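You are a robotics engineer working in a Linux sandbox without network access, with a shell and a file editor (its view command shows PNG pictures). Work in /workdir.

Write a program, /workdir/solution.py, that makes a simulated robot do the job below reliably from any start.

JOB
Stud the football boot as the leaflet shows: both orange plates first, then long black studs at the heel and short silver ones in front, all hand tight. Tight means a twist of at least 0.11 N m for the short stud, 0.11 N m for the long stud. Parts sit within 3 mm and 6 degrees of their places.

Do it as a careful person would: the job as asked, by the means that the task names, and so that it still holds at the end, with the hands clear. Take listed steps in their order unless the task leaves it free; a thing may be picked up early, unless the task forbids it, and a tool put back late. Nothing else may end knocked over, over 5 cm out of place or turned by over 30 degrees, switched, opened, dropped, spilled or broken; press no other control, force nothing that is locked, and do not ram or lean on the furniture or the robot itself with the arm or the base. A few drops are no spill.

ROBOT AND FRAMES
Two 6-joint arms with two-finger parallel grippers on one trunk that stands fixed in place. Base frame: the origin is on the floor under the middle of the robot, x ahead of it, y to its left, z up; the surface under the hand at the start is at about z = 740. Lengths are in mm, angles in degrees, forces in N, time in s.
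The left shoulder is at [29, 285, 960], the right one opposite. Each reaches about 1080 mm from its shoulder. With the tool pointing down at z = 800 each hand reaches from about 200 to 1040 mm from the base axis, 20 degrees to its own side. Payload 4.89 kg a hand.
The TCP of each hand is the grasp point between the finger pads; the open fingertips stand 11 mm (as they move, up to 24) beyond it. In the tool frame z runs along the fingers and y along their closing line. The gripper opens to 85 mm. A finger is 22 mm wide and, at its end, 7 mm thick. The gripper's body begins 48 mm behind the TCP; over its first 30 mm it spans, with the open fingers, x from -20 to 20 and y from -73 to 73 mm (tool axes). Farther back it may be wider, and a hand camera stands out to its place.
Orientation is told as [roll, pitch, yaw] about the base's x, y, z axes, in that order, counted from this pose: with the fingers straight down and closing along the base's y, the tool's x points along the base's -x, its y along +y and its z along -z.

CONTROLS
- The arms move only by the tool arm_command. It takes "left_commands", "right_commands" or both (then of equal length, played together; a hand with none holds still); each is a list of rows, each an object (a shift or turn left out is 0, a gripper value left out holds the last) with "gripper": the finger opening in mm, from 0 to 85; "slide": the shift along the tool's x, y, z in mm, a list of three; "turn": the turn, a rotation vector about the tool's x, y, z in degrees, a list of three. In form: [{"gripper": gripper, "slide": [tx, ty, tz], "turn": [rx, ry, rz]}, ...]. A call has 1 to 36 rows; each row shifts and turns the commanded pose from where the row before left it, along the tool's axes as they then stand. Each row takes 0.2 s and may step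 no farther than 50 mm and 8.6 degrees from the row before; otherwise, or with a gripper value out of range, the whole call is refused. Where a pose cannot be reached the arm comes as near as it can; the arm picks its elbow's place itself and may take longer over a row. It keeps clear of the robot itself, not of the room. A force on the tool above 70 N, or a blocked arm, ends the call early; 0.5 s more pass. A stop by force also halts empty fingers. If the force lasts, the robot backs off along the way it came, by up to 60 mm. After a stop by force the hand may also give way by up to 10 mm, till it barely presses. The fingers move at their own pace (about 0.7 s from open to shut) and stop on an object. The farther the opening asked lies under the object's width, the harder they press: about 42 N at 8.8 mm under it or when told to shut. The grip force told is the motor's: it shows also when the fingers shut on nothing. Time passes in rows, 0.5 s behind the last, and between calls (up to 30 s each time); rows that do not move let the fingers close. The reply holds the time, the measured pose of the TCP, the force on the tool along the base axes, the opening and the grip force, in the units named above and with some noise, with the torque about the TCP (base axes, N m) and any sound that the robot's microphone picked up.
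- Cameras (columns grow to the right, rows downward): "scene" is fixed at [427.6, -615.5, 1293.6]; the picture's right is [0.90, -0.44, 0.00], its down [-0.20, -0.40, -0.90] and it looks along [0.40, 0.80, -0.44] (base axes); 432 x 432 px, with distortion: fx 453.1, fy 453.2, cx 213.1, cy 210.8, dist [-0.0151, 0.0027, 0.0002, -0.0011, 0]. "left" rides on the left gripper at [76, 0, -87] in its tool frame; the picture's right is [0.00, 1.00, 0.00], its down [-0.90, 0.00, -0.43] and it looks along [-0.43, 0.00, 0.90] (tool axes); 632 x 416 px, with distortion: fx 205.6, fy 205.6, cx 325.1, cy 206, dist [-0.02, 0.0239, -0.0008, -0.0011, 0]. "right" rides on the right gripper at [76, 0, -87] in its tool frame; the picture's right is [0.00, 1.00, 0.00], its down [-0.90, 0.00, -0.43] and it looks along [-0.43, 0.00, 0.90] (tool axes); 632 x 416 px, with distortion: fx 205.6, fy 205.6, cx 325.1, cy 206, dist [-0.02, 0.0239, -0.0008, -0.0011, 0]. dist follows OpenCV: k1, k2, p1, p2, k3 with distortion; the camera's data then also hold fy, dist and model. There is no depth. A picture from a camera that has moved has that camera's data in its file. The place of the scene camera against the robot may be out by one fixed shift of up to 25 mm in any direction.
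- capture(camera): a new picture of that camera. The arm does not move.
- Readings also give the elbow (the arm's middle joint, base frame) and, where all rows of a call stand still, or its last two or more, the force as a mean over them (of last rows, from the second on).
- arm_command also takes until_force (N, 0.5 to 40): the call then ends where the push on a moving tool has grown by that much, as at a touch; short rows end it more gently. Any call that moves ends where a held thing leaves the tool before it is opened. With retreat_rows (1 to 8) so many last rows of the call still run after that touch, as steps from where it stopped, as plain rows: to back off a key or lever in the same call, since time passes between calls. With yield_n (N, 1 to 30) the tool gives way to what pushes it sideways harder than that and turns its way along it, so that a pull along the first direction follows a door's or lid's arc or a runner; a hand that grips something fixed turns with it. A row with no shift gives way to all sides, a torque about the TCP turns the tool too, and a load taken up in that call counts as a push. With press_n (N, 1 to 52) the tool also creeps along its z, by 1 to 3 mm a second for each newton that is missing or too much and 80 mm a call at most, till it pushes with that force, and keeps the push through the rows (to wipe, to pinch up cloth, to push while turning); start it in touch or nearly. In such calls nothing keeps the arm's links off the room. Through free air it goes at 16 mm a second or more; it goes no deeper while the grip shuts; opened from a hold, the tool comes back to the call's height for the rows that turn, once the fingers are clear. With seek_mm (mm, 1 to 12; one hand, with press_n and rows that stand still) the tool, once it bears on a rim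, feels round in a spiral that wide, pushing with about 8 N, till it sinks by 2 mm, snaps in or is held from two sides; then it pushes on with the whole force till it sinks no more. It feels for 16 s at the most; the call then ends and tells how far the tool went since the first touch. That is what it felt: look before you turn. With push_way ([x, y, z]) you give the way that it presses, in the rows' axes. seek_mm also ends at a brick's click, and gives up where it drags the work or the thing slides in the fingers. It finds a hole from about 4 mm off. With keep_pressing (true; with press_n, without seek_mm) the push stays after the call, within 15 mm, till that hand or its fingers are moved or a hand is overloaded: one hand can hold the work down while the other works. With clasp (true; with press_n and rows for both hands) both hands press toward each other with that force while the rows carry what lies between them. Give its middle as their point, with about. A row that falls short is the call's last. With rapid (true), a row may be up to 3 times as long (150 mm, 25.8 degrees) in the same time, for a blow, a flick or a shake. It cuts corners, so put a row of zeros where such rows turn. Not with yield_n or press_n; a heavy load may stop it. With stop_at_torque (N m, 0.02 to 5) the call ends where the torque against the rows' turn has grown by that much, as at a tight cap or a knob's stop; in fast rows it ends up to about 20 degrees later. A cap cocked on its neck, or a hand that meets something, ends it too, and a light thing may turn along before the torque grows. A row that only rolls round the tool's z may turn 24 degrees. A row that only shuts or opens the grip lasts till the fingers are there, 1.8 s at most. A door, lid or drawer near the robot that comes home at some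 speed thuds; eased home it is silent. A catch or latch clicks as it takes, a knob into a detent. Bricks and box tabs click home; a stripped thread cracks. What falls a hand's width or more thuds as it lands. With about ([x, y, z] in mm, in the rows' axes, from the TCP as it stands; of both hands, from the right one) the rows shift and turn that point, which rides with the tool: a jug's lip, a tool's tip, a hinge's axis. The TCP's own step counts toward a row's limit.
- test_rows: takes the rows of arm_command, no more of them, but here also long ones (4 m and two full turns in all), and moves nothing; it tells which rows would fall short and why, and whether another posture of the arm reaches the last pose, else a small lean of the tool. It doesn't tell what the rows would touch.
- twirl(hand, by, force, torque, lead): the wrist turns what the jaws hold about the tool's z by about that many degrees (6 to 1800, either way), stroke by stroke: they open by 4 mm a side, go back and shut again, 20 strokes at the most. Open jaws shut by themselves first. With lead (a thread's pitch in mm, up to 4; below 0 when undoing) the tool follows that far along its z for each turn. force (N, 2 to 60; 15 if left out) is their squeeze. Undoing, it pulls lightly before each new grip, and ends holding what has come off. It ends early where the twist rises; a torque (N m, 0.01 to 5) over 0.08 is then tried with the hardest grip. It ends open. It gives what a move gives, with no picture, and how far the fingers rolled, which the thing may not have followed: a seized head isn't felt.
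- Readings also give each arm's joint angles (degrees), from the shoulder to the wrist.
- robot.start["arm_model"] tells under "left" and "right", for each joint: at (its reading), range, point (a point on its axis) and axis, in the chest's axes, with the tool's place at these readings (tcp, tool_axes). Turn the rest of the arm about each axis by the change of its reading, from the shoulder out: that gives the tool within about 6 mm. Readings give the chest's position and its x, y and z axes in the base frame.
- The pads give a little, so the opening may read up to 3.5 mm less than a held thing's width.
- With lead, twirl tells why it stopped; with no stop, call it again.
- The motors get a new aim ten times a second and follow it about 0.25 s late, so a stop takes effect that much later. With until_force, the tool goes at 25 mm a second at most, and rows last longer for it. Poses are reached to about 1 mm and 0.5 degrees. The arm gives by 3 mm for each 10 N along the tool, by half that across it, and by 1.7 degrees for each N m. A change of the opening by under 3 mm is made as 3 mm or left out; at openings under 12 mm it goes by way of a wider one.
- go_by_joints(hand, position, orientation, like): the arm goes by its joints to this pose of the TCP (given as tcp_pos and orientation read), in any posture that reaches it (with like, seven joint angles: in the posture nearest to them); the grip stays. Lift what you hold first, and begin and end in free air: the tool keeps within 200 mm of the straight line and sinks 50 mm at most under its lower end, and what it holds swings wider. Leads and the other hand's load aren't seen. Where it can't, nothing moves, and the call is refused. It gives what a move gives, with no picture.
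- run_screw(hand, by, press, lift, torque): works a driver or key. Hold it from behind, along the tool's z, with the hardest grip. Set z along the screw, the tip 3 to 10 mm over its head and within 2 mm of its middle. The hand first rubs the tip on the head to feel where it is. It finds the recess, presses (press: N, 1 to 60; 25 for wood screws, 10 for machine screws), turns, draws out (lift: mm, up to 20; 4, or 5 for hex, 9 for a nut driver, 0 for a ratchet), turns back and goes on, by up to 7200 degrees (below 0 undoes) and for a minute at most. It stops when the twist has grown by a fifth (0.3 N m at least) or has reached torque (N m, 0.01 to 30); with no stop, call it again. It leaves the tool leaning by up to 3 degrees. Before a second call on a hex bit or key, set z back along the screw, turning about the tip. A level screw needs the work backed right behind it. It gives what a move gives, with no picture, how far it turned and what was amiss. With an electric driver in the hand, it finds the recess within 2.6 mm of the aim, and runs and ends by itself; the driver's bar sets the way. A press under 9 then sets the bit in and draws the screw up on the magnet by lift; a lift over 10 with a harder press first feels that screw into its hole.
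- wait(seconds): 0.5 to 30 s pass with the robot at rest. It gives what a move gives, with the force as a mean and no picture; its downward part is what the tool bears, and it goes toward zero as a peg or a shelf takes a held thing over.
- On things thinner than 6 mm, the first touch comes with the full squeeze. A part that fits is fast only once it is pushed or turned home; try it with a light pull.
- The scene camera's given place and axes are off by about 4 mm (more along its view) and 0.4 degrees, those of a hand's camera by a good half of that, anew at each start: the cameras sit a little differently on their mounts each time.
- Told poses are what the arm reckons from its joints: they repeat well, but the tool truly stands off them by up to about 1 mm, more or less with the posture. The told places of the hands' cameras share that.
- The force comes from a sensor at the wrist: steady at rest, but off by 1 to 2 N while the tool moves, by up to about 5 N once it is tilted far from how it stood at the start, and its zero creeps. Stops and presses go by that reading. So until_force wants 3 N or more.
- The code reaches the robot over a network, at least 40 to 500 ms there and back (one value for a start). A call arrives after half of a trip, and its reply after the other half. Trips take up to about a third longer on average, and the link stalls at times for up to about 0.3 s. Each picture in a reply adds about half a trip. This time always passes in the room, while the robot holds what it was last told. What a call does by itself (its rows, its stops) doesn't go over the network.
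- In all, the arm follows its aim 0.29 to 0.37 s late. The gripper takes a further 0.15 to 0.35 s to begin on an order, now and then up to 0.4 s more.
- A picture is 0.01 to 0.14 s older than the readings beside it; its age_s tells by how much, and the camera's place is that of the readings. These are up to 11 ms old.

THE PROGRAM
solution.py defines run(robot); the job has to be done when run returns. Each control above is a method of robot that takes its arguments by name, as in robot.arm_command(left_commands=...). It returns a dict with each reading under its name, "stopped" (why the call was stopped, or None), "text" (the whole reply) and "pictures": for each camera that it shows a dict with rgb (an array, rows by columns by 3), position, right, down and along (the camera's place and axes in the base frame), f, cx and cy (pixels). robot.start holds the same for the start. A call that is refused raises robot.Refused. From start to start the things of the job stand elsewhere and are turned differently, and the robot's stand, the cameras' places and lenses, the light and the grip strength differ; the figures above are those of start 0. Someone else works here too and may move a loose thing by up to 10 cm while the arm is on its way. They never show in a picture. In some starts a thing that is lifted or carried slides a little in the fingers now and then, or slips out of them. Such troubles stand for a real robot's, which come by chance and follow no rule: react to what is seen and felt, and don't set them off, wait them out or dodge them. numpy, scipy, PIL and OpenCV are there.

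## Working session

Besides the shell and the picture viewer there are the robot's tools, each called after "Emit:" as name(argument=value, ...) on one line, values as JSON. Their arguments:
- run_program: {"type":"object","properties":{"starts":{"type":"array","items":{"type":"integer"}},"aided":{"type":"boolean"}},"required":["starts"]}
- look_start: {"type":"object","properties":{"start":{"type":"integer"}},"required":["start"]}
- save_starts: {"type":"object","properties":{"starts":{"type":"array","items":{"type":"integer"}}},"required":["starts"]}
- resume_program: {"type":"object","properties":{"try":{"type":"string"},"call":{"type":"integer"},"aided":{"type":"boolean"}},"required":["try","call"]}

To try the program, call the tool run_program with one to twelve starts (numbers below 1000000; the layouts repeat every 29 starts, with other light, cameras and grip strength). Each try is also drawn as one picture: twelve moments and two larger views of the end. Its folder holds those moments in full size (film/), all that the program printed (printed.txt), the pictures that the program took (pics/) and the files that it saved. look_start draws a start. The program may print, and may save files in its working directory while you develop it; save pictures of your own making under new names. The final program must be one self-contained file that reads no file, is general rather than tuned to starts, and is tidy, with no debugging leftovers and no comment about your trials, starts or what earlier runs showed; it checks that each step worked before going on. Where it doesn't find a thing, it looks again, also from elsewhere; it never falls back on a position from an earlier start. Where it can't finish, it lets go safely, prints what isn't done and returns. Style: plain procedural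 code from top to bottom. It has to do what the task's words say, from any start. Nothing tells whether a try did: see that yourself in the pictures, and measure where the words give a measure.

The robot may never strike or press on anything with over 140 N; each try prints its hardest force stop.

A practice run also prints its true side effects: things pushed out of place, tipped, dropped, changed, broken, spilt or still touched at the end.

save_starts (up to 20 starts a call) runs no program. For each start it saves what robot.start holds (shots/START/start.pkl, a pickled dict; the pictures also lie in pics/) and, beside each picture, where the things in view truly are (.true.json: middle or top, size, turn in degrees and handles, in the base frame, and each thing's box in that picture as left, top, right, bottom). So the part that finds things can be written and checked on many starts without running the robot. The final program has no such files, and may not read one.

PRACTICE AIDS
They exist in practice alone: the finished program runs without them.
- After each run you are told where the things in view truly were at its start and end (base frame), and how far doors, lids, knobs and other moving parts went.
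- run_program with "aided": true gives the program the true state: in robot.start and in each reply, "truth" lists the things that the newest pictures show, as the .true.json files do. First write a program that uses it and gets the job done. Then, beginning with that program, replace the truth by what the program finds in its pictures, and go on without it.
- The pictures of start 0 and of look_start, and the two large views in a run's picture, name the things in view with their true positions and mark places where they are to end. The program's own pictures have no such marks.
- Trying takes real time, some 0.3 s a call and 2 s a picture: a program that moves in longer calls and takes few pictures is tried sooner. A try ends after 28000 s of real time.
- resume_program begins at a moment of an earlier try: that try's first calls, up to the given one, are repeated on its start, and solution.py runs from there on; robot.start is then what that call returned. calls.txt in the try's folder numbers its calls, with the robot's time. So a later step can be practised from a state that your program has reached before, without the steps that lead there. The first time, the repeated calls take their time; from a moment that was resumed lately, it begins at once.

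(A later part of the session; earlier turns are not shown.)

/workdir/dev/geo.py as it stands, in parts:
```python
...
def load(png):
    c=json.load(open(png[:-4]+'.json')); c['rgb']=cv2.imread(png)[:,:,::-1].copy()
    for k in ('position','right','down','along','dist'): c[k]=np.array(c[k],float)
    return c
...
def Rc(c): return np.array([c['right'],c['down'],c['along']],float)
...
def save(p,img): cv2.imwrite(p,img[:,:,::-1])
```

```bash
cd /workdir; mkdir -p src; cat > src/10_head.py <<'E'
"""Stud a football boot: forefoot plate, heel plate, four short studs, two long studs.

Lengths are in mm and angles in degrees, in the robot's base frame. A hand's pose is
[x, y, z, yaw, lean]: the TCP, the heading of the hand (its camera is behind it), and
how far the fingers point forward from straight down. The closing line is always level.
"""
import itertools

import cv2
import numpy as np
from scipy.ndimage import map_coordinates
from scipy.spatial.transform import Rotation

HANDS = ("left", "right")
UP = np.array([0.0, 0.0, 1.0])
DOWN_AXES = np.diag([-1.0, 1.0, -1.0])

# Heights of the table, of the tops of the wooden boards and of the sole.
TABLE, BOARD, SOLE = 740.0, 760.0, 890.0
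PLATE_THICKNESS = 5.0
MOUTH = SOLE + PLATE_THICKNESS
TRAVEL = 965.0

# The boot in its own frame: x toward the toe, from the middle of the forefoot sockets.
SOCKETS = np.array([[-144, -18], [-144, 22], [-29, -27], [-29, 27], [29, -26], [29, 20]], float)
# Rows of x, the sole's two edges, and the height of the boot's lowest point.
BOOT_SHAPE = np.array([[-187, -6, 8, 812], [-180, -24, 24, 803], [-165, -38, 34, 800],
                       [-140, -46, 37, 800], [-70, -45, 37, 800], [-35, -50, 44, 808],
                       [10, -52, 52, 820], [40, -46, 51, 829], [65, -32, 42, 838],
                       [80, -16, 28, 852], [88, 0, 10, 864]], float)

STATE = {}


class Trouble(Exception):
    """A step did not go as planned; the message says how."""


E
cat > src/20_motion.py <<'E'
# ---------------------------------------------------------------- geometry

def unit(v):
    return v / np.linalg.norm(v, axis=-1, keepdims=True)


def heading(angle):
    """Level unit vector(s) at this angle from the base's x."""
    angle = np.radians(angle)
    return np.stack([np.cos(angle), np.sin(angle), 0 * angle], -1)


def bearing(v):
    return np.degrees(np.arctan2(v[1], v[0]))


def wrap(angle, middle=0.0):
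    return (angle - middle + 180.0) % 360.0 - 180.0 + middle


def placed(points, frame):
    """Points of a thing's own frame in the base frame; frame(s) are [x, y, z, yaw]."""
    frame = np.asarray(frame, float)[..., None, :]
    return (frame[..., :3] + points[:, :1] * heading(frame[..., 3])
            + points[:, 1:2] * heading(frame[..., 3] + 90) + points[:, 2:] * UP)


def at_height(points, z):
    return np.column_stack([points, np.full(len(points), z)])


def circle(radius, count):
    return radius * heading(np.arange(count) * 360.0 / count)


def axes_of(pose):
    return Rotation.from_euler("yz", [-pose[4], pose[3]], degrees=True).as_matrix() @ DOWN_AXES


def shifted(pose, shift):
    return np.concatenate([pose[:3] + shift, pose[3:]])


def climb(score, start, steps, reach=2, rounds=5):
    """Maximise a score that takes many rows of parameters, on ever finer grids."""
    best, steps = np.array(start, float), np.array(steps, float)
    for _ in range(rounds):
        grid = itertools.product(*[range(-reach, reach + 1) if s else [0] for s in steps])
        tried = best + np.array(list(grid)) * steps
        scores = score(tried)
        best, steps, reach = tried[scores.argmax()], steps / 2, 2
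    return best, scores.max()


# ---------------------------------------------------------------- the arms

def arm_sizes(start, hand):
    """Shoulder, side offset and link lengths of an arm, from the robot's own model."""
    model = start["arm_model"][hand]
    point, across = np.array(model["point"]), np.array(model["axis"][1])
    links = np.diff(point[[1, 3, 4]], axis=0)
    links -= np.outer(links @ across, across)
    return {"shoulder": point[0] + start["chest position"],
            "offset": (point[6] - point[0]) @ across,
            "length": np.linalg.norm(links, axis=1).sum(),
            "wrist": np.linalg.norm(point[6] - point[5] - ((point[6] - point[5]) @ model["axis"][6])
                                    * np.array(model["axis"][6])),
            "hand": abs((model["tcp"] - point[5]) @ model["axis"][6])}


def posture(hand, pose):
    """Stretch left in the arm, roll of the last joint, the arm's heading, and its wrist joints."""
    arm, axes = STATE["arms"][hand], axes_of(pose)
    wrist = pose[:3] - arm["hand"] * axes[:, 2]
    away = (wrist - arm["shoulder"])[:2]
    ahead = bearing(away) - np.degrees(np.arcsin(arm["offset"] / max(np.hypot(*away), 200.0)))
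    side = heading(ahead + 90)
    outward = unit(np.cross(axes[:, 2], side))
    inner = wrist - arm["wrist"] * outward
    span = inner - arm["shoulder"]
    roll = np.degrees(np.arctan2(-axes[:, 1] @ outward, -axes[:, 0] @ outward))
    return {"slack": arm["length"] - np.hypot(span @ heading(ahead), span[2]),
            "roll": wrap(-roll, pose[3] - ahead), "ahead": ahead,
            "joints": np.array([wrist, inner, inner - arm["offset"] * side])}


def ahead_at(hand, point):
    """The yaw at which the hand points along its arm, above this point."""
    return posture(hand, np.array([point[0], point[1], TRAVEL, 0, 0]))["ahead"]


def reachable(hand, pose, slack=8.0):
    found = posture(hand, pose)
    return found["slack"] >= slack and abs(found["roll"]) <= 168


def within_reach(hand, pose):
    """The pose, drawn in toward the shoulder as far as the arm's length asks."""
    for _ in range(4):
        found = posture(hand, pose)
        pose = shifted(pose, -max(0.0, 7.0 - found["slack"]) * heading(found["ahead"]))
    return pose


# ---------------------------------------------------------------- moving

def reading(hand, name):
    return np.array(STATE["reply"][hand + "_" + name], float)


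def measured_axes(hand):
    return Rotation.from_euler("xyz", reading(hand, "orientation"), degrees=True).as_matrix() @ DOWN_AXES


def aim(hand):
    return STATE["aim"][hand].copy()


def take_measured_as_aim(hand):
    axes, place = measured_axes(hand), reading(hand, "tcp_pos")
    yaw = wrap(bearing(axes[:, 1]) - 90, ahead_at(hand, place))
    lean = np.degrees(np.arctan2(axes[:, 2] @ heading(yaw), -axes[2, 2]))
    STATE["aim"][hand], STATE["aim_axes"][hand] = np.append(place, [yaw, lean]), axes


def between(start, end, step, turn):
    """Evenly spaced poses from after start to end."""
    count = max(np.linalg.norm(end[:3] - start[:3]) / step, np.hypot(*(end - start)[3:]) / turn, 1)
    return list(np.linspace(start, end, int(np.ceil(count)) + 1)[1:])


def play(hand, steps, **options):
    """Run steps that are poses or finger openings. Returns why a call was stopped, if one was."""
    for first in range(0, len(steps), 36):
        pose, axes, rows = aim(hand), STATE["aim_axes"][hand], []
        for step in steps[first:first + 36]:
            if np.ndim(step) == 0:
                rows.append({"gripper": float(step)})
                continue
            turn = Rotation.from_matrix(axes.T @ axes_of(step)).as_rotvec(degrees=True)
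            rows.append({"slide": ((step[:3] - pose[:3]) @ axes).round(4).tolist(), "turn": turn.round(4).tolist()})
            pose, axes = step, axes_of(step)
        try:
            STATE["reply"] = STATE["robot"].arm_command(**{hand + "_commands": rows}, **options)
        except STATE["robot"].Refused as refusal:
            raise Trouble("the robot refused a move (%s)" % refusal) from None
        STATE["aim"][hand], STATE["aim_axes"][hand] = pose, axes
        stopped = STATE["reply"]["stopped"]
        turned_off = Rotation.from_matrix(axes.T @ measured_axes(hand)).magnitude()
        if stopped or np.linalg.norm(reading(hand, "tcp_pos") - pose[:3]) > 8 or np.degrees(turned_off) > 4:
            take_measured_as_aim(hand)
            return stopped or "the arm fell short"
    return None


def path_steps(hand, poses, step=45.0, turn=8.0):
    steps = [aim(hand)]
    for pose in poses:
        steps += between(steps[-1], pose, step, turn)
    return steps[1:]


def move(hand, *poses, step=45.0, opening=None, **options):
    """Go through the poses in straight lines; a stop on the way is trouble."""
    first = [] if opening is None else [opening]
    stopped = play(hand, first + path_steps(hand, poses, step), **options)
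    if stopped:
        raise Trouble(stopped)


def aloft(hand, pose):
    """The pose at a height at which the hand clears everything on the table."""
    return within_reach(hand, shifted(pose, max(0.0, TRAVEL - pose[2]) * UP))


def travel(hand, *poses, **options):
    """Rise, cross over and come down to the first of the poses, then go through the rest."""
    move(hand, aloft(hand, aim(hand)), aloft(hand, poses[0]), *poses, **options)


def rest_pose(hand):
    return np.append(STATE["arms"][hand]["shoulder"] * [1, 0.95, 1] + [440, 0, 120], [0, 0])


def park(hand):
    if np.linalg.norm(aim(hand) - rest_pose(hand)) > 20:
        move(hand, aloft(hand, aim(hand)), rest_pose(hand))


def make_way_for(hand):
    park(HANDS[hand == "left"])


# ---------------------------------------------------------------- keeping clear

def fingertip(opening):
    """How far the fingertips stand beyond the TCP; they swing on links 57 mm long."""
    return np.sqrt(57.15 ** 2 - (opening / 2 - 5.5) ** 2) - 32.85


def hand_boxes(opening):
    """Boxes (low and high corner) round the hand's half with y > 0, in the tool frame."""
    y, tip = opening / 2, fingertip(opening)
    return np.array([[[-11, y, tip - 38], [11, y + 7, tip]],
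                     [[-9, y, tip - 45], [9, y + 12.5, tip - 7]],
                     [[-14, y, tip - 62], [14, y + 34, tip - 42]],
                     [[-20, y - 4, tip - 78], [20, min(y + 45, 73), tip - 62]],
                     [[-20, 0, -88], [20, min(y + 53, 73), -48]],
                     [[-36, 0, -290], [36, 22, -98]],
                     [[-22, 0, -290], [22, 40, -88]],
                     [[-31, 0, -290], [31, 31, -98]],
                     [[-56, 0, -123], [-28, 16, -83]],
                     [[64, 0, -118], [90, 22, -82]],
                     [[40, 0, -125], [101, 22, -98]]], float)


def box_corners(boxes):
    return np.stack([boxes[:, pick, [0, 1, 2]] for pick in itertools.product((0, 1), repeat=3)], 1)


def clearance(hand, pose, opening, cloud):
    """Distance of the hand and wrist from the table and from a cloud of points.
    The fingers, whose place is known best, are allowed 5 mm closer than the rest."""
    axes, boxes = axes_of(pose), hand_boxes(opening)
    credit = np.where(np.arange(len(boxes)) < 2, 5.0, 0.0)
    local = (cloud - pose[:3]) @ axes
    local[:, 1] = np.abs(local[:, 1])
    local = local[(np.abs(local[:, 0]) < 130) & (local[:, 1] < 105) & (local[:, 2] < 55)]
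    outside = np.maximum(np.maximum(boxes[:, :1] - local, local - boxes[:, 1:]), 0)
    to_cloud = np.linalg.norm(outside, axis=2).min(1, initial=99.0)
    to_table = (box_corners(boxes) @ axes[2]).min(1) + pose[2] - TABLE
    inside = np.where(to_cloud > 0, 1.0, 0.0)
    joints = posture(hand, pose)["joints"]
    to_wrist = min(np.linalg.norm(cloud - joints[:, None], axis=2).min(), joints[:, 2].min() - TABLE) - 72
    return min((np.minimum(to_cloud, to_table) + credit * inside).min(), to_wrist)


def boot_cloud():
    """Points on the boot, its stand, and the leaflet that leans behind it."""
    points = []
    for x in np.arange(BOOT_SHAPE[0, 0], BOOT_SHAPE[-1, 0] + 1, 5.5):
        near, far, low = (np.interp(x, BOOT_SHAPE[:, 0], BOOT_SHAPE[:, k]) for k in (1, 2, 3))
        for angle in np.radians(np.arange(0, 181, 12)):
            points.append([x, (near + far + (far - near) * np.cos(angle)) / 2,
                           SOLE - 15 - (SOLE - 15 - low) * np.sqrt(abs(np.sin(angle)))])
        points += [[x, y, SOLE] for y in np.linspace(near, far, 9)]
    points += [[x, y, TABLE + 12] for x in range(-172, 3, 12) for y in range(-52, 53, 13)]
    points += [p + [-105, 0, z] for p in circle(26, 12) for z in range(755, 805, 12)]
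    points += [[x, 170 + 0.8 * rise, TABLE + rise] for x in range(-270, 200, 20) for rise in range(0, 280, 20)]
    return placed(np.array(points), STATE["boot"] * [1, 1, 0, 1])


E
cat > src/30_vision.py <<'E'
# ---------------------------------------------------------------- pictures

def as_view(picture, hand):
    """A hand camera's picture with its corrected place, its colours balanced, and the hand's pose."""
    axes = measured_axes(hand)
    return {"rgb": picture["rgb"].astype(np.float32) * STATE["white"][hand] + 4,
            "position": picture["position"] + axes @ STATE["camera_shift"][hand],
            "axes": np.array([picture["right"], picture["down"], picture["along"]]),
            "focal": np.array([picture["f"], picture.get("fy", picture["f"])]),
            "centre": np.array([picture["cx"], picture["cy"]]),
            "dist": np.array(picture.get("dist", np.zeros(5)), float),
            "hand": hand, "tcp": reading(hand, "tcp_pos"), "tool": axes,
            "opening": float(reading(hand, "finger_gap"))}


def look(hand):
    return as_view(STATE["robot"].capture(camera=hand)["pictures"][hand], hand)


def project(view, points):
    local = (points - view["position"]) @ view["axes"].T
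    depth = np.maximum(local[..., 2], 5.0)
    x, y = np.clip(local[..., 0] / depth, -2.5, 2.5), np.clip(local[..., 1] / depth, -2.5, 2.5)
    k1, k2, p1, p2, k3 = view["dist"]
    r = x * x + y * y
    radial = 1 + r * (k1 + r * (k2 + r * k3))
    return np.stack([x * radial + 2 * p1 * x * y + p2 * (r + 2 * x * x),
                     y * radial + p1 * (r + 2 * y * y) + 2 * p2 * x * y], -1) * view["focal"] + view["centre"]


def on_level(view, pixels, z):
    """Where the rays of these pixels meet the height z."""
    matrix = np.vstack([np.column_stack([np.diag(view["focal"]), view["centre"]]), [0, 0, 1]])
    flat = cv2.undistortPoints(np.array(pixels, float).reshape(-1, 1, 2), matrix, view["dist"])[:, 0]
    rays = at_height(flat, 1.0) @ view["axes"]
    return view["position"] + rays * ((z - view["position"][2]) / np.minimum(rays[:, 2:], -0.05))


def sample(image, pixels):
    if image.ndim == 3:
        return np.stack([sample(image[..., k], pixels) for k in range(image.shape[2])], -1)
    return map_coordinates(image, [pixels[..., 1], pixels[..., 0]], order=1, cval=0.0)


def blur(image, sigma):
    return cv2.GaussianBlur(image, (0, 0), sigma)


def cover(view, mask, points):
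    """Clear the mask where the convex hull of the points shows."""
    cv2.fillConvexPoly(mask, cv2.convexHull(project(view, points).round().astype(np.int32)), 0)


def past_hand(view):
    """1 where the camera sees past its own hand."""
    mask = np.ones(view["rgb"].shape[:2], np.float32)
    for corners in box_corners(hand_boxes(view["opening"])[:5]):
        for side in (1, -1):
            cover(view, mask, view["tcp"] + (corners * [1, side, 1]) @ view["tool"].T)
    return cv2.erode(mask, np.ones((3, 3), np.uint8))


def calibrate_camera(hand, picture):
    """Find how far the camera sits off its told place, from the pale rims of the open fingers."""
    view = as_view(picture, hand)
    inner, outer = view["opening"] / 2 + 1.7, view["opening"] / 2 + 6.9
    back, front = fingertip(view["opening"]) - 37.2, fingertip(view["opening"]) - 2.7
    edges = [(y, z, out, 0) for z in np.linspace(back + 3, front - 4, 10) for y, out in ((inner, -0.6), (outer, 0.6))]
    edges += [(y, back, 0, -0.6) for y in np.linspace(inner + 1, outer - 1, 6)]
    edges += [(y, front, 0, 1.0) for y in np.linspace(inner + 1, outer - 1, 3)]
    points = np.array([[11, side * y, z] for y, z, _, _ in edges for side in (1, -1)])
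    normals = np.array([[0, side * dy, dz] for _, _, dy, dz in edges for side in (1, -1)])
    light = np.sqrt(blur(view["rgb"].mean(2), 0.6))

    def score(shifts):
        pale, dark = (sample(light, project(view, view["tcp"] + (p - shifts[:, None]) @ view["tool"].T))
                      for p in (points - normals, points + normals))
        return np.clip(pale - dark, -1, 1.5).mean(1)

    shift, quality = climb(score, [0, 0, 0], [1, 1, 1], reach=9, rounds=6)
    STATE["camera_shift"][hand] += shift
    return quality > 0.6


# ---------------------------------------------------------------- finding the boot

def brass_spots(view):
    """Pixel centres of small yellow spots on a pale ground."""
    rgb = view["rgb"]
    yellow = blur(np.log(rgb[..., 1] / rgb[..., 2]), 0.7)
    ground = cv2.medianBlur(np.clip(rgb, 1, 255).astype(np.uint8), 41).astype(np.float32)
    extra = yellow - np.log(ground[..., 1] / ground[..., 2])
    pale = (ground.min(2) > 0.6 * ground.max(2)) & (ground.min(2) > 70)
    mask = cv2.morphologyEx(((extra > 0.3) & pale).astype(np.uint8), cv2.MORPH_CLOSE, np.ones((3, 3), np.uint8))
    outlines = cv2.findContours(mask, cv2.RETR_EXTERNAL, cv2.CHAIN_APPROX_NONE)[0]
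    moments = [cv2.moments(cv2.convexHull(outline)) for outline in outlines]
    return np.array([[m["m10"] / m["m00"], m["m01"] / m["m00"]] for m in moments if 4 < m["m00"] < 900]).reshape(-1, 2)


def match_pattern(pattern, spots, tolerance):
    """The frame [x, y, 0, yaw] that lays the most points of a flat pattern on spots, and their number."""
    frames = []
    for i, j in itertools.permutations(range(len(spots)), 2):
        for a, b in itertools.combinations(range(len(pattern)), 2):
            seen, known = spots[j, :2] - spots[i, :2], pattern[b] - pattern[a]
            if abs(np.hypot(*seen) - np.hypot(*known)) < tolerance:
                yaw = wrap(bearing(seen) - bearing(known))
                middle = placed(at_height((pattern[[a]] + pattern[[b]]) / 2, 0), [0, 0, 0, yaw])[0]
                frames.append(np.append((spots[i, :2] + spots[j, :2]) / 2 - middle[:2], [0, yaw]))
    if not frames:
        return None, 0
    misses = np.linalg.norm(placed(at_height(pattern, 0), frames)[:, :, None, :2] - spots[:, :2], axis=3).min(2)
    best = np.minimum(misses / tolerance, 1).sum(1).argmin()
    return frames[best], int((misses[best] < tolerance).sum())


def fit_sockets(views, frame):
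    """Refine the boot's frame on the outlines of its bare brass sockets."""
    rim = circle(1.0, 20)
    middles = at_height(SOCKETS, SOLE + PLATE_THICKNESS / 2)
    images = [(np.log(blur(view["rgb"][..., 2], 0.7)), past_hand(view)) for view in views]

    def score(frames):
        centres, total, count = placed(middles, frames)[:, :, None], 0, 1e-9
        for view, (blue, visible) in zip(views, images):
            slant = (centres - view["position"]) * [1, 1, 0] / (view["position"][2] - centres[..., 2:])
            outline = centres + 5.3 * rim + 1.6 * slant * np.tanh(4 * (slant * rim).sum(-1, keepdims=True))
            inside, outside = project(view, outline - 0.9 * rim), project(view, outline + 0.9 * rim)
            weight = sample(visible, project(view, placed(middles, frame)[:, None] + 9 * rim)).min(1)[:, None]
            total = total + (weight * np.tanh(sample(blue, outside) - sample(blue, inside))).sum((1, 2))
            count += weight.sum() * len(rim)
        return total / count

    return climb(score, frame, [1.2, 1.2, 0, 0.6], reach=4, rounds=6)


def find_boot(views):
    spots = np.vstack([on_level(view, pixels, SOLE + 3) for view in views
                       for pixels in [brass_spots(view)] if len(pixels)] + [np.zeros((0, 3))])
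    spots = spots[(spots[:, 0] > 400) & (np.hypot(spots[:, 0], spots[:, 1]) < 1150)]
    frame, count = match_pattern(SOCKETS, spots[:60], 5.0)
    if count < 5:
        return None
    frame, quality = fit_sockets(views, frame)
    return frame if quality > 0.2 else None


E
cat > src/90_run.py <<'E'
def begin(robot):
    STATE.clear()
    STATE.update(robot=robot, reply=robot.start, aim={}, aim_axes={},
                 arms={hand: arm_sizes(robot.start, hand) for hand in HANDS},
                 white={hand: np.ones(3, np.float32) for hand in HANDS},
                 camera_shift={hand: np.zeros(3) for hand in HANDS})
    for hand in HANDS:
        take_measured_as_aim(hand)
        calibrate_camera(hand, robot.start["pictures"][hand])
E
cat > dev/t1.py <<'E'
import sys,pickle,time; sys.path.insert(0,'dev')
import glob
exec(''.join(open(f).read() for f in sorted(glob.glob('src/*.py'))))
import geo
np.set_printoptions(precision=2,suppress=True,linewidth=170)
class R0: pass
def boot(i):
    r=R0(); r.start=pickle.load(open(f'shots/{i}/start.pkl','rb')); begin(r); return r
def oldview(png,hand,gap=85.1):
    c=geo.load(png); s=STATE['robot'].start; c0=s['pictures'][hand]
    R=Rotation.from_euler('xyz',s[hand+'_orientation'],degrees=True).as_matrix()@DOWN_AXES
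    Rt=geo.Rc(c).T@geo.Rc(c0)@R; p=c['position']-Rt@((c0['position']-s[hand+'_tcp_pos'])@R)
    STATE['reply']={hand+'_tcp_pos':p,hand+'_orientation':Rotation.from_matrix(Rt@DOWN_AXES).as_euler('xyz',degrees=True),hand+'_finger_gap':gap}
    return as_view(c,hand)
if __name__=='__main__':
    t=time.time(); boot(0); print(time.time()-t,STATE['arms'],STATE['camera_shift'],STATE['aim'])
    print(posture('right',np.array([834.9,41.1,920.7,0,0])),posture('right',np.array([810,-40,923,-157.2,0]))['roll'],posture('left',aim('left'))['roll'])
    vs=[oldview(f'runs/005_start0/pics/{n:03d}_right.png','right') for n in (3,8,11,13,15,18,20,23)]
    for v in vs:
        t=time.time(); f=find_boot([v]); print(v['tcp'],f, None if f is None else (fit_sockets([v],f)[1],placed(at_height(SOCKETS,895),f)[4]),time.time()-t)
    ims=[(v['rgb']*(.5+.5*past_hand(v)[...,None])).clip(0,255).astype(np.uint8) for v in (vs[3],oldview('runs/005_start0/pics/028_right.png','right',40.3))]
    ims=[(255*(i/255)**.6).astype(np.uint8) for i in ims]
    geo.save('v/a.png',np.hstack(ims))
E
python3 dev/t1.py
```

```text
0.18422698974609375 {'left': {'shoulder': array([ 60.1, 419.9, 960.3]), 'offset': np.float64(-134.05723), 'length': np.float64(816.911497593351), 'wrist': np.float64(99.98972468857797), 'hand': np.float64(242.04724)}, 'right': {'shoulder': array([  60.1, -420.1,  960.3]), 'offset': np.float64(134.02409999999998), 'length': np.float64(816.9804854617872), 'wrist': np.float64(99.96710481362268), 'hand': np.float64(242.02134)}} {'left': array([ 3.53,  1.03, -3.75]), 'right': array([ 2.03, -0.38, -3.56])} {'left': array([ 533.2,  174.1, 1136.5,   -0.1,    0.1]), 'right': array([ 569.1, -201.9, 1126.9,   -0. ,    0. ])}
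{'slack': np.float64(-0.18073000322863209), 'roll': np.float64(22.21518896107208), 'ahead': np.float64(22.215188961072066), 'joints': array([[ 834.9 ,   41.1 , 1162.72],
       [ 742.35,    3.3 , 1162.72],
       [ 793.03, -120.77, 1162.72]])} -185.09391562149472 -12.801254969821219
[ 806.14   -6.09 1061.59] [835.6  -11.73   0.   -89.91] (np.float32(0.48594207), array([809.64, -40.77, 895.  ])) 0.12910223007202148
[885.78  19.44 971.69] [836.39 -11.59   0.   -89.81] (np.float32(0.6683125), array([810.49, -40.68, 895.  ])) 0.10275673866271973
[868.12 -20.99 920.71] [836.52 -11.57   0.   -89.8 ] (np.float32(0.68496615), array([810.62, -40.66, 895.  ])) 0.10633325576782227
[836.5  -19.27 920.54] [836.33 -11.41   0.   -89.92] (np.float32(0.6900254), array([810.37, -40.45, 895.  ])) 0.10496902465820312
[834.9   41.35 920.59] [836.63 -11.57   0.   -89.92] (np.float32(0.7236339), array([810.67, -40.6 , 895.  ])) 0.10495281219482422
[834.63  43.45 920.21] [836.41 -11.55   0.   -89.92] (np.float32(0.7189864), array([810.46, -40.58, 895.  ])) 0.10629749298095703
[834.79  33.23 949.35] [837.82 -11.14   0.   -89.82] (np.float32(0.62888104), array([811.91, -40.22, 895.  ])) 0.11419796943664551
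[830.6   30.51 956.53] [835.31 -10.55   0.   -89.9 ] (np.float32(0.64227486), array([809.37, -39.6 , 895.  ])) 0.09785628318786621
```

View /workdir/v/a.png

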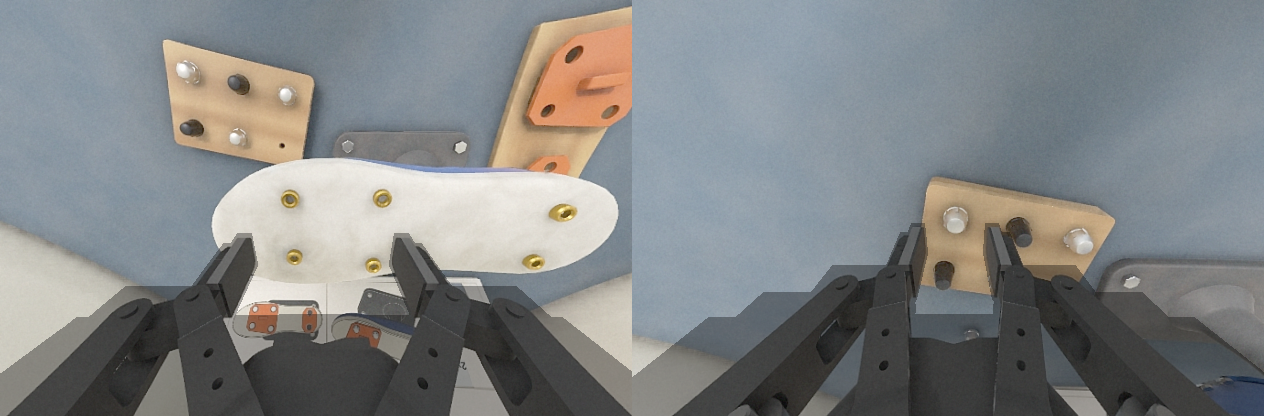

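```bash
cd /workdir; ls; ls src dev runs; wc -l src/*.py; cat src/10_head.py src/20_motion.py
```

```text
dev
pics
runs
shots
solution.py
src
start0
v
dev:
a.py
boots.pkl
brass0.py
e1.py
geo.py
lib0.py
m.py
mont.py
padcal.py
pv.py
t1.py

runs:
002_start1
004_start0
005_start0
006_start29
006_start30
006_start31
007_start0
008_start0
009_start11

src:
10_head.py
20_motion.py
30_vision.py
90_run.py
   38 src/10_head.py
  252 src/20_motion.py
  147 src/30_vision.py
    9 src/90_run.py
  446 total
"""Stud a football boot: forefoot plate, heel plate, four short studs, two long studs.

Lengths are in mm and angles in degrees, in the robot's base frame. A hand's pose is
[x, y, z, yaw, lean]: the TCP, the heading of the hand (its camera is behind it), and
how far the fingers point forward from straight down. The closing line is always level.
"""
import itertools

import cv2
import numpy as np
from scipy.ndimage import map_coordinates
from scipy.spatial.transform import Rotation

HANDS = ("left", "right")
UP = np.array([0.0, 0.0, 1.0])
DOWN_AXES = np.diag([-1.0, 1.0, -1.0])

# Heights of the table, of the tops of the wooden boards and of the sole.
TABLE, BOARD, SOLE = 740.0, 760.0, 890.0
PLATE_THICKNESS = 5.0
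MOUTH = SOLE + PLATE_THICKNESS
TRAVEL = 965.0

# The boot in its own frame: x toward the toe, from the middle of the forefoot sockets.
SOCKETS = np.array([[-144, -18], [-144, 22], [-29, -27], [-29, 27], [29, -26], [29, 20]], float)
# Rows of x, the sole's two edges, and the height of the boot's lowest point.
BOOT_SHAPE = np.array([[-187, -6, 8, 812], [-180, -24, 24, 803], [-165, -38, 34, 800],
                       [-140, -46, 37, 800], [-70, -45, 37, 800], [-35, -50, 44, 808],
                       [10, -52, 52, 820], [40, -46, 51, 829], [65, -32, 42, 838],
                       [80, -16, 28, 852], [88, 0, 10, 864]], float)

STATE = {}


class Trouble(Exception):
    """A step did not go as planned; the message says how."""


# ---------------------------------------------------------------- geometry

def unit(v):
    return v / np.linalg.norm(v, axis=-1, keepdims=True)


def heading(angle):
    """Level unit vector(s) at this angle from the base's x."""
    angle = np.radians(angle)
    return np.stack([np.cos(angle), np.sin(angle), 0 * angle], -1)


def bearing(v):
    return np.degrees(np.arctan2(v[1], v[0]))


def wrap(angle, middle=0.0):
    return (angle - middle + 180.0) % 360.0 - 180.0 + middle


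def placed(points, frame):
    """Points of a thing's own frame in the base frame; frame(s) are [x, y, z, yaw]."""
    frame = np.asarray(frame, float)[..., None, :]
    return (frame[..., :3] + points[:, :1] * heading(frame[..., 3])
            + points[:, 1:2] * heading(frame[..., 3] + 90) + points[:, 2:] * UP)


def at_height(points, z):
    return np.column_stack([points, np.full(len(points), z)])


def circle(radius, count):
    return radius * heading(np.arange(count) * 360.0 / count)


def axes_of(pose):
    return Rotation.from_euler("yz", [-pose[4], pose[3]], degrees=True).as_matrix() @ DOWN_AXES


def shifted(pose, shift):
    return np.concatenate([pose[:3] + shift, pose[3:]])


def climb(score, start, steps, reach=2, rounds=5):
    """Maximise a score that takes many rows of parameters, on ever finer grids."""
    best, steps = np.array(start, float), np.array(steps, float)
    for _ in range(rounds):
        grid = itertools.product(*[range(-reach, reach + 1) if s else [0] for s in steps])
        tried = best + np.array(list(grid)) * steps
        scores = score(tried)
        best, steps, reach = tried[scores.argmax()], steps / 2, 2
    return best, scores.max()


# ---------------------------------------------------------------- the arms

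def arm_sizes(start, hand):
    """Shoulder, side offset and link lengths of an arm, from the robot's own model."""
    model = start["arm_model"][hand]
    point, across = np.array(model["point"]), np.array(model["axis"][1])
    links = np.diff(point[[1, 3, 4]], axis=0)
    links -= np.outer(links @ across, across)
    return {"shoulder": point[0] + start["chest position"],
            "offset": (point[6] - point[0]) @ across,
            "length": np.linalg.norm(links, axis=1).sum(),
            "wrist": np.linalg.norm(point[6] - point[5] - ((point[6] - point[5]) @ model["axis"][6])
                                    * np.array(model["axis"][6])),
            "hand": abs((model["tcp"] - point[5]) @ model["axis"][6])}


def posture(hand, pose):
    """Stretch left in the arm, roll of the last joint, the arm's heading, and its wrist joints."""
    arm, axes = STATE["arms"][hand], axes_of(pose)
    wrist = pose[:3] - arm["hand"] * axes[:, 2]
    away = (wrist - arm["shoulder"])[:2]
    ahead = bearing(away) - np.degrees(np.arcsin(arm["offset"] / max(np.hypot(*away), 200.0)))
    side = heading(ahead + 90)
    outward = unit(np.cross(axes[:, 2], side))
    inner = wrist - arm["wrist"] * outward
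    span = inner - arm["shoulder"]
    roll = np.degrees(np.arctan2(-axes[:, 1] @ outward, -axes[:, 0] @ outward))
    return {"slack": arm["length"] - np.hypot(span @ heading(ahead), span[2]),
            "roll": wrap(-roll, pose[3] - ahead), "ahead": ahead,
            "joints": np.array([wrist, inner, inner - arm["offset"] * side])}


def ahead_at(hand, point):
    """The yaw at which the hand points along its arm, above this point."""
    return posture(hand, np.array([point[0], point[1], TRAVEL, 0, 0]))["ahead"]


def reachable(hand, pose, slack=8.0):
    found = posture(hand, pose)
    return found["slack"] >= slack and abs(found["roll"]) <= 168


def within_reach(hand, pose):
    """The pose, drawn in toward the shoulder as far as the arm's length asks."""
    for _ in range(4):
        found = posture(hand, pose)
        pose = shifted(pose, -max(0.0, 7.0 - found["slack"]) * heading(found["ahead"]))
    return pose


# ---------------------------------------------------------------- moving

def reading(hand, name):
    return np.array(STATE["reply"][hand + "_" + name], float)


def measured_axes(hand):
    return Rotation.from_euler("xyz", reading(hand, "orientation"), degrees=True).as_matrix() @ DOWN_AXES


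def aim(hand):
    return STATE["aim"][hand].copy()


def take_measured_as_aim(hand):
    axes, place = measured_axes(hand), reading(hand, "tcp_pos")
    yaw = wrap(bearing(axes[:, 1]) - 90, ahead_at(hand, place))
    lean = np.degrees(np.arctan2(axes[:, 2] @ heading(yaw), -axes[2, 2]))
    STATE["aim"][hand], STATE["aim_axes"][hand] = np.append(place, [yaw, lean]), axes


def between(start, end, step, turn):
    """Evenly spaced poses from after start to end."""
    count = max(np.linalg.norm(end[:3] - start[:3]) / step, np.hypot(*(end - start)[3:]) / turn, 1)
    return list(np.linspace(start, end, int(np.ceil(count)) + 1)[1:])


def play(hand, steps, **options):
    """Run steps that are poses or finger openings. Returns why a call was stopped, if one was."""
    for first in range(0, len(steps), 36):
        pose, axes, rows = aim(hand), STATE["aim_axes"][hand], []
        for step in steps[first:first + 36]:
            if np.ndim(step) == 0:
                rows.append({"gripper": float(step)})
                continue
            turn = Rotation.from_matrix(axes.T @ axes_of(step)).as_rotvec(degrees=True)
            rows.append({"slide": ((step[:3] - pose[:3]) @ axes).round(4).tolist(), "turn": turn.round(4).tolist()})
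            pose, axes = step, axes_of(step)
        try:
            STATE["reply"] = STATE["robot"].arm_command(**{hand + "_commands": rows}, **options)
        except STATE["robot"].Refused as refusal:
            raise Trouble("the robot refused a move (%s)" % refusal) from None
        STATE["aim"][hand], STATE["aim_axes"][hand] = pose, axes
        stopped = STATE["reply"]["stopped"]
        turned_off = Rotation.from_matrix(axes.T @ measured_axes(hand)).magnitude()
        if stopped or np.linalg.norm(reading(hand, "tcp_pos") - pose[:3]) > 8 or np.degrees(turned_off) > 4:
            take_measured_as_aim(hand)
            return stopped or "the arm fell short"
    return None


def path_steps(hand, poses, step=45.0, turn=8.0):
    steps = [aim(hand)]
    for pose in poses:
        steps += between(steps[-1], pose, step, turn)
    return steps[1:]


def move(hand, *poses, step=45.0, opening=None, **options):
    """Go through the poses in straight lines; a stop on the way is trouble."""
    first = [] if opening is None else [opening]
    stopped = play(hand, first + path_steps(hand, poses, step), **options)
    if stopped:
        raise Trouble(stopped)


def aloft(hand, pose):
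    """The pose at a height at which the hand clears everything on the table."""
    return within_reach(hand, shifted(pose, max(0.0, TRAVEL - pose[2]) * UP))


def travel(hand, *poses, **options):
    """Rise, cross over and come down to the first of the poses, then go through the rest."""
    move(hand, aloft(hand, aim(hand)), aloft(hand, poses[0]), *poses, **options)


def rest_pose(hand):
    return np.append(STATE["arms"][hand]["shoulder"] * [1, 0.95, 1] + [440, 0, 120], [0, 0])


def park(hand):
    if np.linalg.norm(aim(hand) - rest_pose(hand)) > 20:
        move(hand, aloft(hand, aim(hand)), rest_pose(hand))


def make_way_for(hand):
    park(HANDS[hand == "left"])


# ---------------------------------------------------------------- keeping clear

def fingertip(opening):
    """How far the fingertips stand beyond the TCP; they swing on links 57 mm long."""
    return np.sqrt(57.15 ** 2 - (opening / 2 - 5.5) ** 2) - 32.85


def hand_boxes(opening):
    """Boxes (low and high corner) round the hand's half with y > 0, in the tool frame."""
    y, tip = opening / 2, fingertip(opening)
    return np.array([[[-11, y, tip - 38], [11, y + 7, tip]],
                     [[-9, y, tip - 45], [9, y + 12.5, tip - 7]],
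                     [[-14, y, tip - 62], [14, y + 34, tip - 42]],
                     [[-20, y - 4, tip - 78], [20, min(y + 45, 73), tip - 62]],
                     [[-20, 0, -88], [20, min(y + 53, 73), -48]],
                     [[-36, 0, -290], [36, 22, -98]],
                     [[-22, 0, -290], [22, 40, -88]],
                     [[-31, 0, -290], [31, 31, -98]],
                     [[-56, 0, -123], [-28, 16, -83]],
                     [[64, 0, -118], [90, 22, -82]],
                     [[40, 0, -125], [101, 22, -98]]], float)


def box_corners(boxes):
    return np.stack([boxes[:, pick, [0, 1, 2]] for pick in itertools.product((0, 1), repeat=3)], 1)


def clearance(hand, pose, opening, cloud):
    """Distance of the hand and wrist from the table and from a cloud of points.
    The fingers, whose place is known best, are allowed 5 mm closer than the rest."""
    axes, boxes = axes_of(pose), hand_boxes(opening)
    credit = np.where(np.arange(len(boxes)) < 2, 5.0, 0.0)
    local = (cloud - pose[:3]) @ axes
    local[:, 1] = np.abs(local[:, 1])
    local = local[(np.abs(local[:, 0]) < 130) & (local[:, 1] < 105) & (local[:, 2] < 55)]
    outside = np.maximum(np.maximum(boxes[:, :1] - local, local - boxes[:, 1:]), 0)
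    to_cloud = np.linalg.norm(outside, axis=2).min(1, initial=99.0)
    to_table = (box_corners(boxes) @ axes[2]).min(1) + pose[2] - TABLE
    inside = np.where(to_cloud > 0, 1.0, 0.0)
    joints = posture(hand, pose)["joints"]
    to_wrist = min(np.linalg.norm(cloud - joints[:, None], axis=2).min(), joints[:, 2].min() - TABLE) - 72
    return min((np.minimum(to_cloud, to_table) + credit * inside).min(), to_wrist)


def boot_cloud():
    """Points on the boot, its stand, and the leaflet that leans behind it."""
    points = []
    for x in np.arange(BOOT_SHAPE[0, 0], BOOT_SHAPE[-1, 0] + 1, 5.5):
        near, far, low = (np.interp(x, BOOT_SHAPE[:, 0], BOOT_SHAPE[:, k]) for k in (1, 2, 3))
        for angle in np.radians(np.arange(0, 181, 12)):
            points.append([x, (near + far + (far - near) * np.cos(angle)) / 2,
                           SOLE - 15 - (SOLE - 15 - low) * np.sqrt(abs(np.sin(angle)))])
        points += [[x, y, SOLE] for y in np.linspace(near, far, 9)]
    points += [[x, y, TABLE + 12] for x in range(-172, 3, 12) for y in range(-52, 53, 13)]
    points += [p + [-105, 0, z] for p in circle(26, 12) for z in range(755, 805, 12)]
    points += [[x, 170 + 0.8 * rise, TABLE + rise] for x in range(-270, 200, 20) for rise in range(0, 280, 20)]
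    return placed(np.array(points), STATE["boot"] * [1, 1, 0, 1])
```

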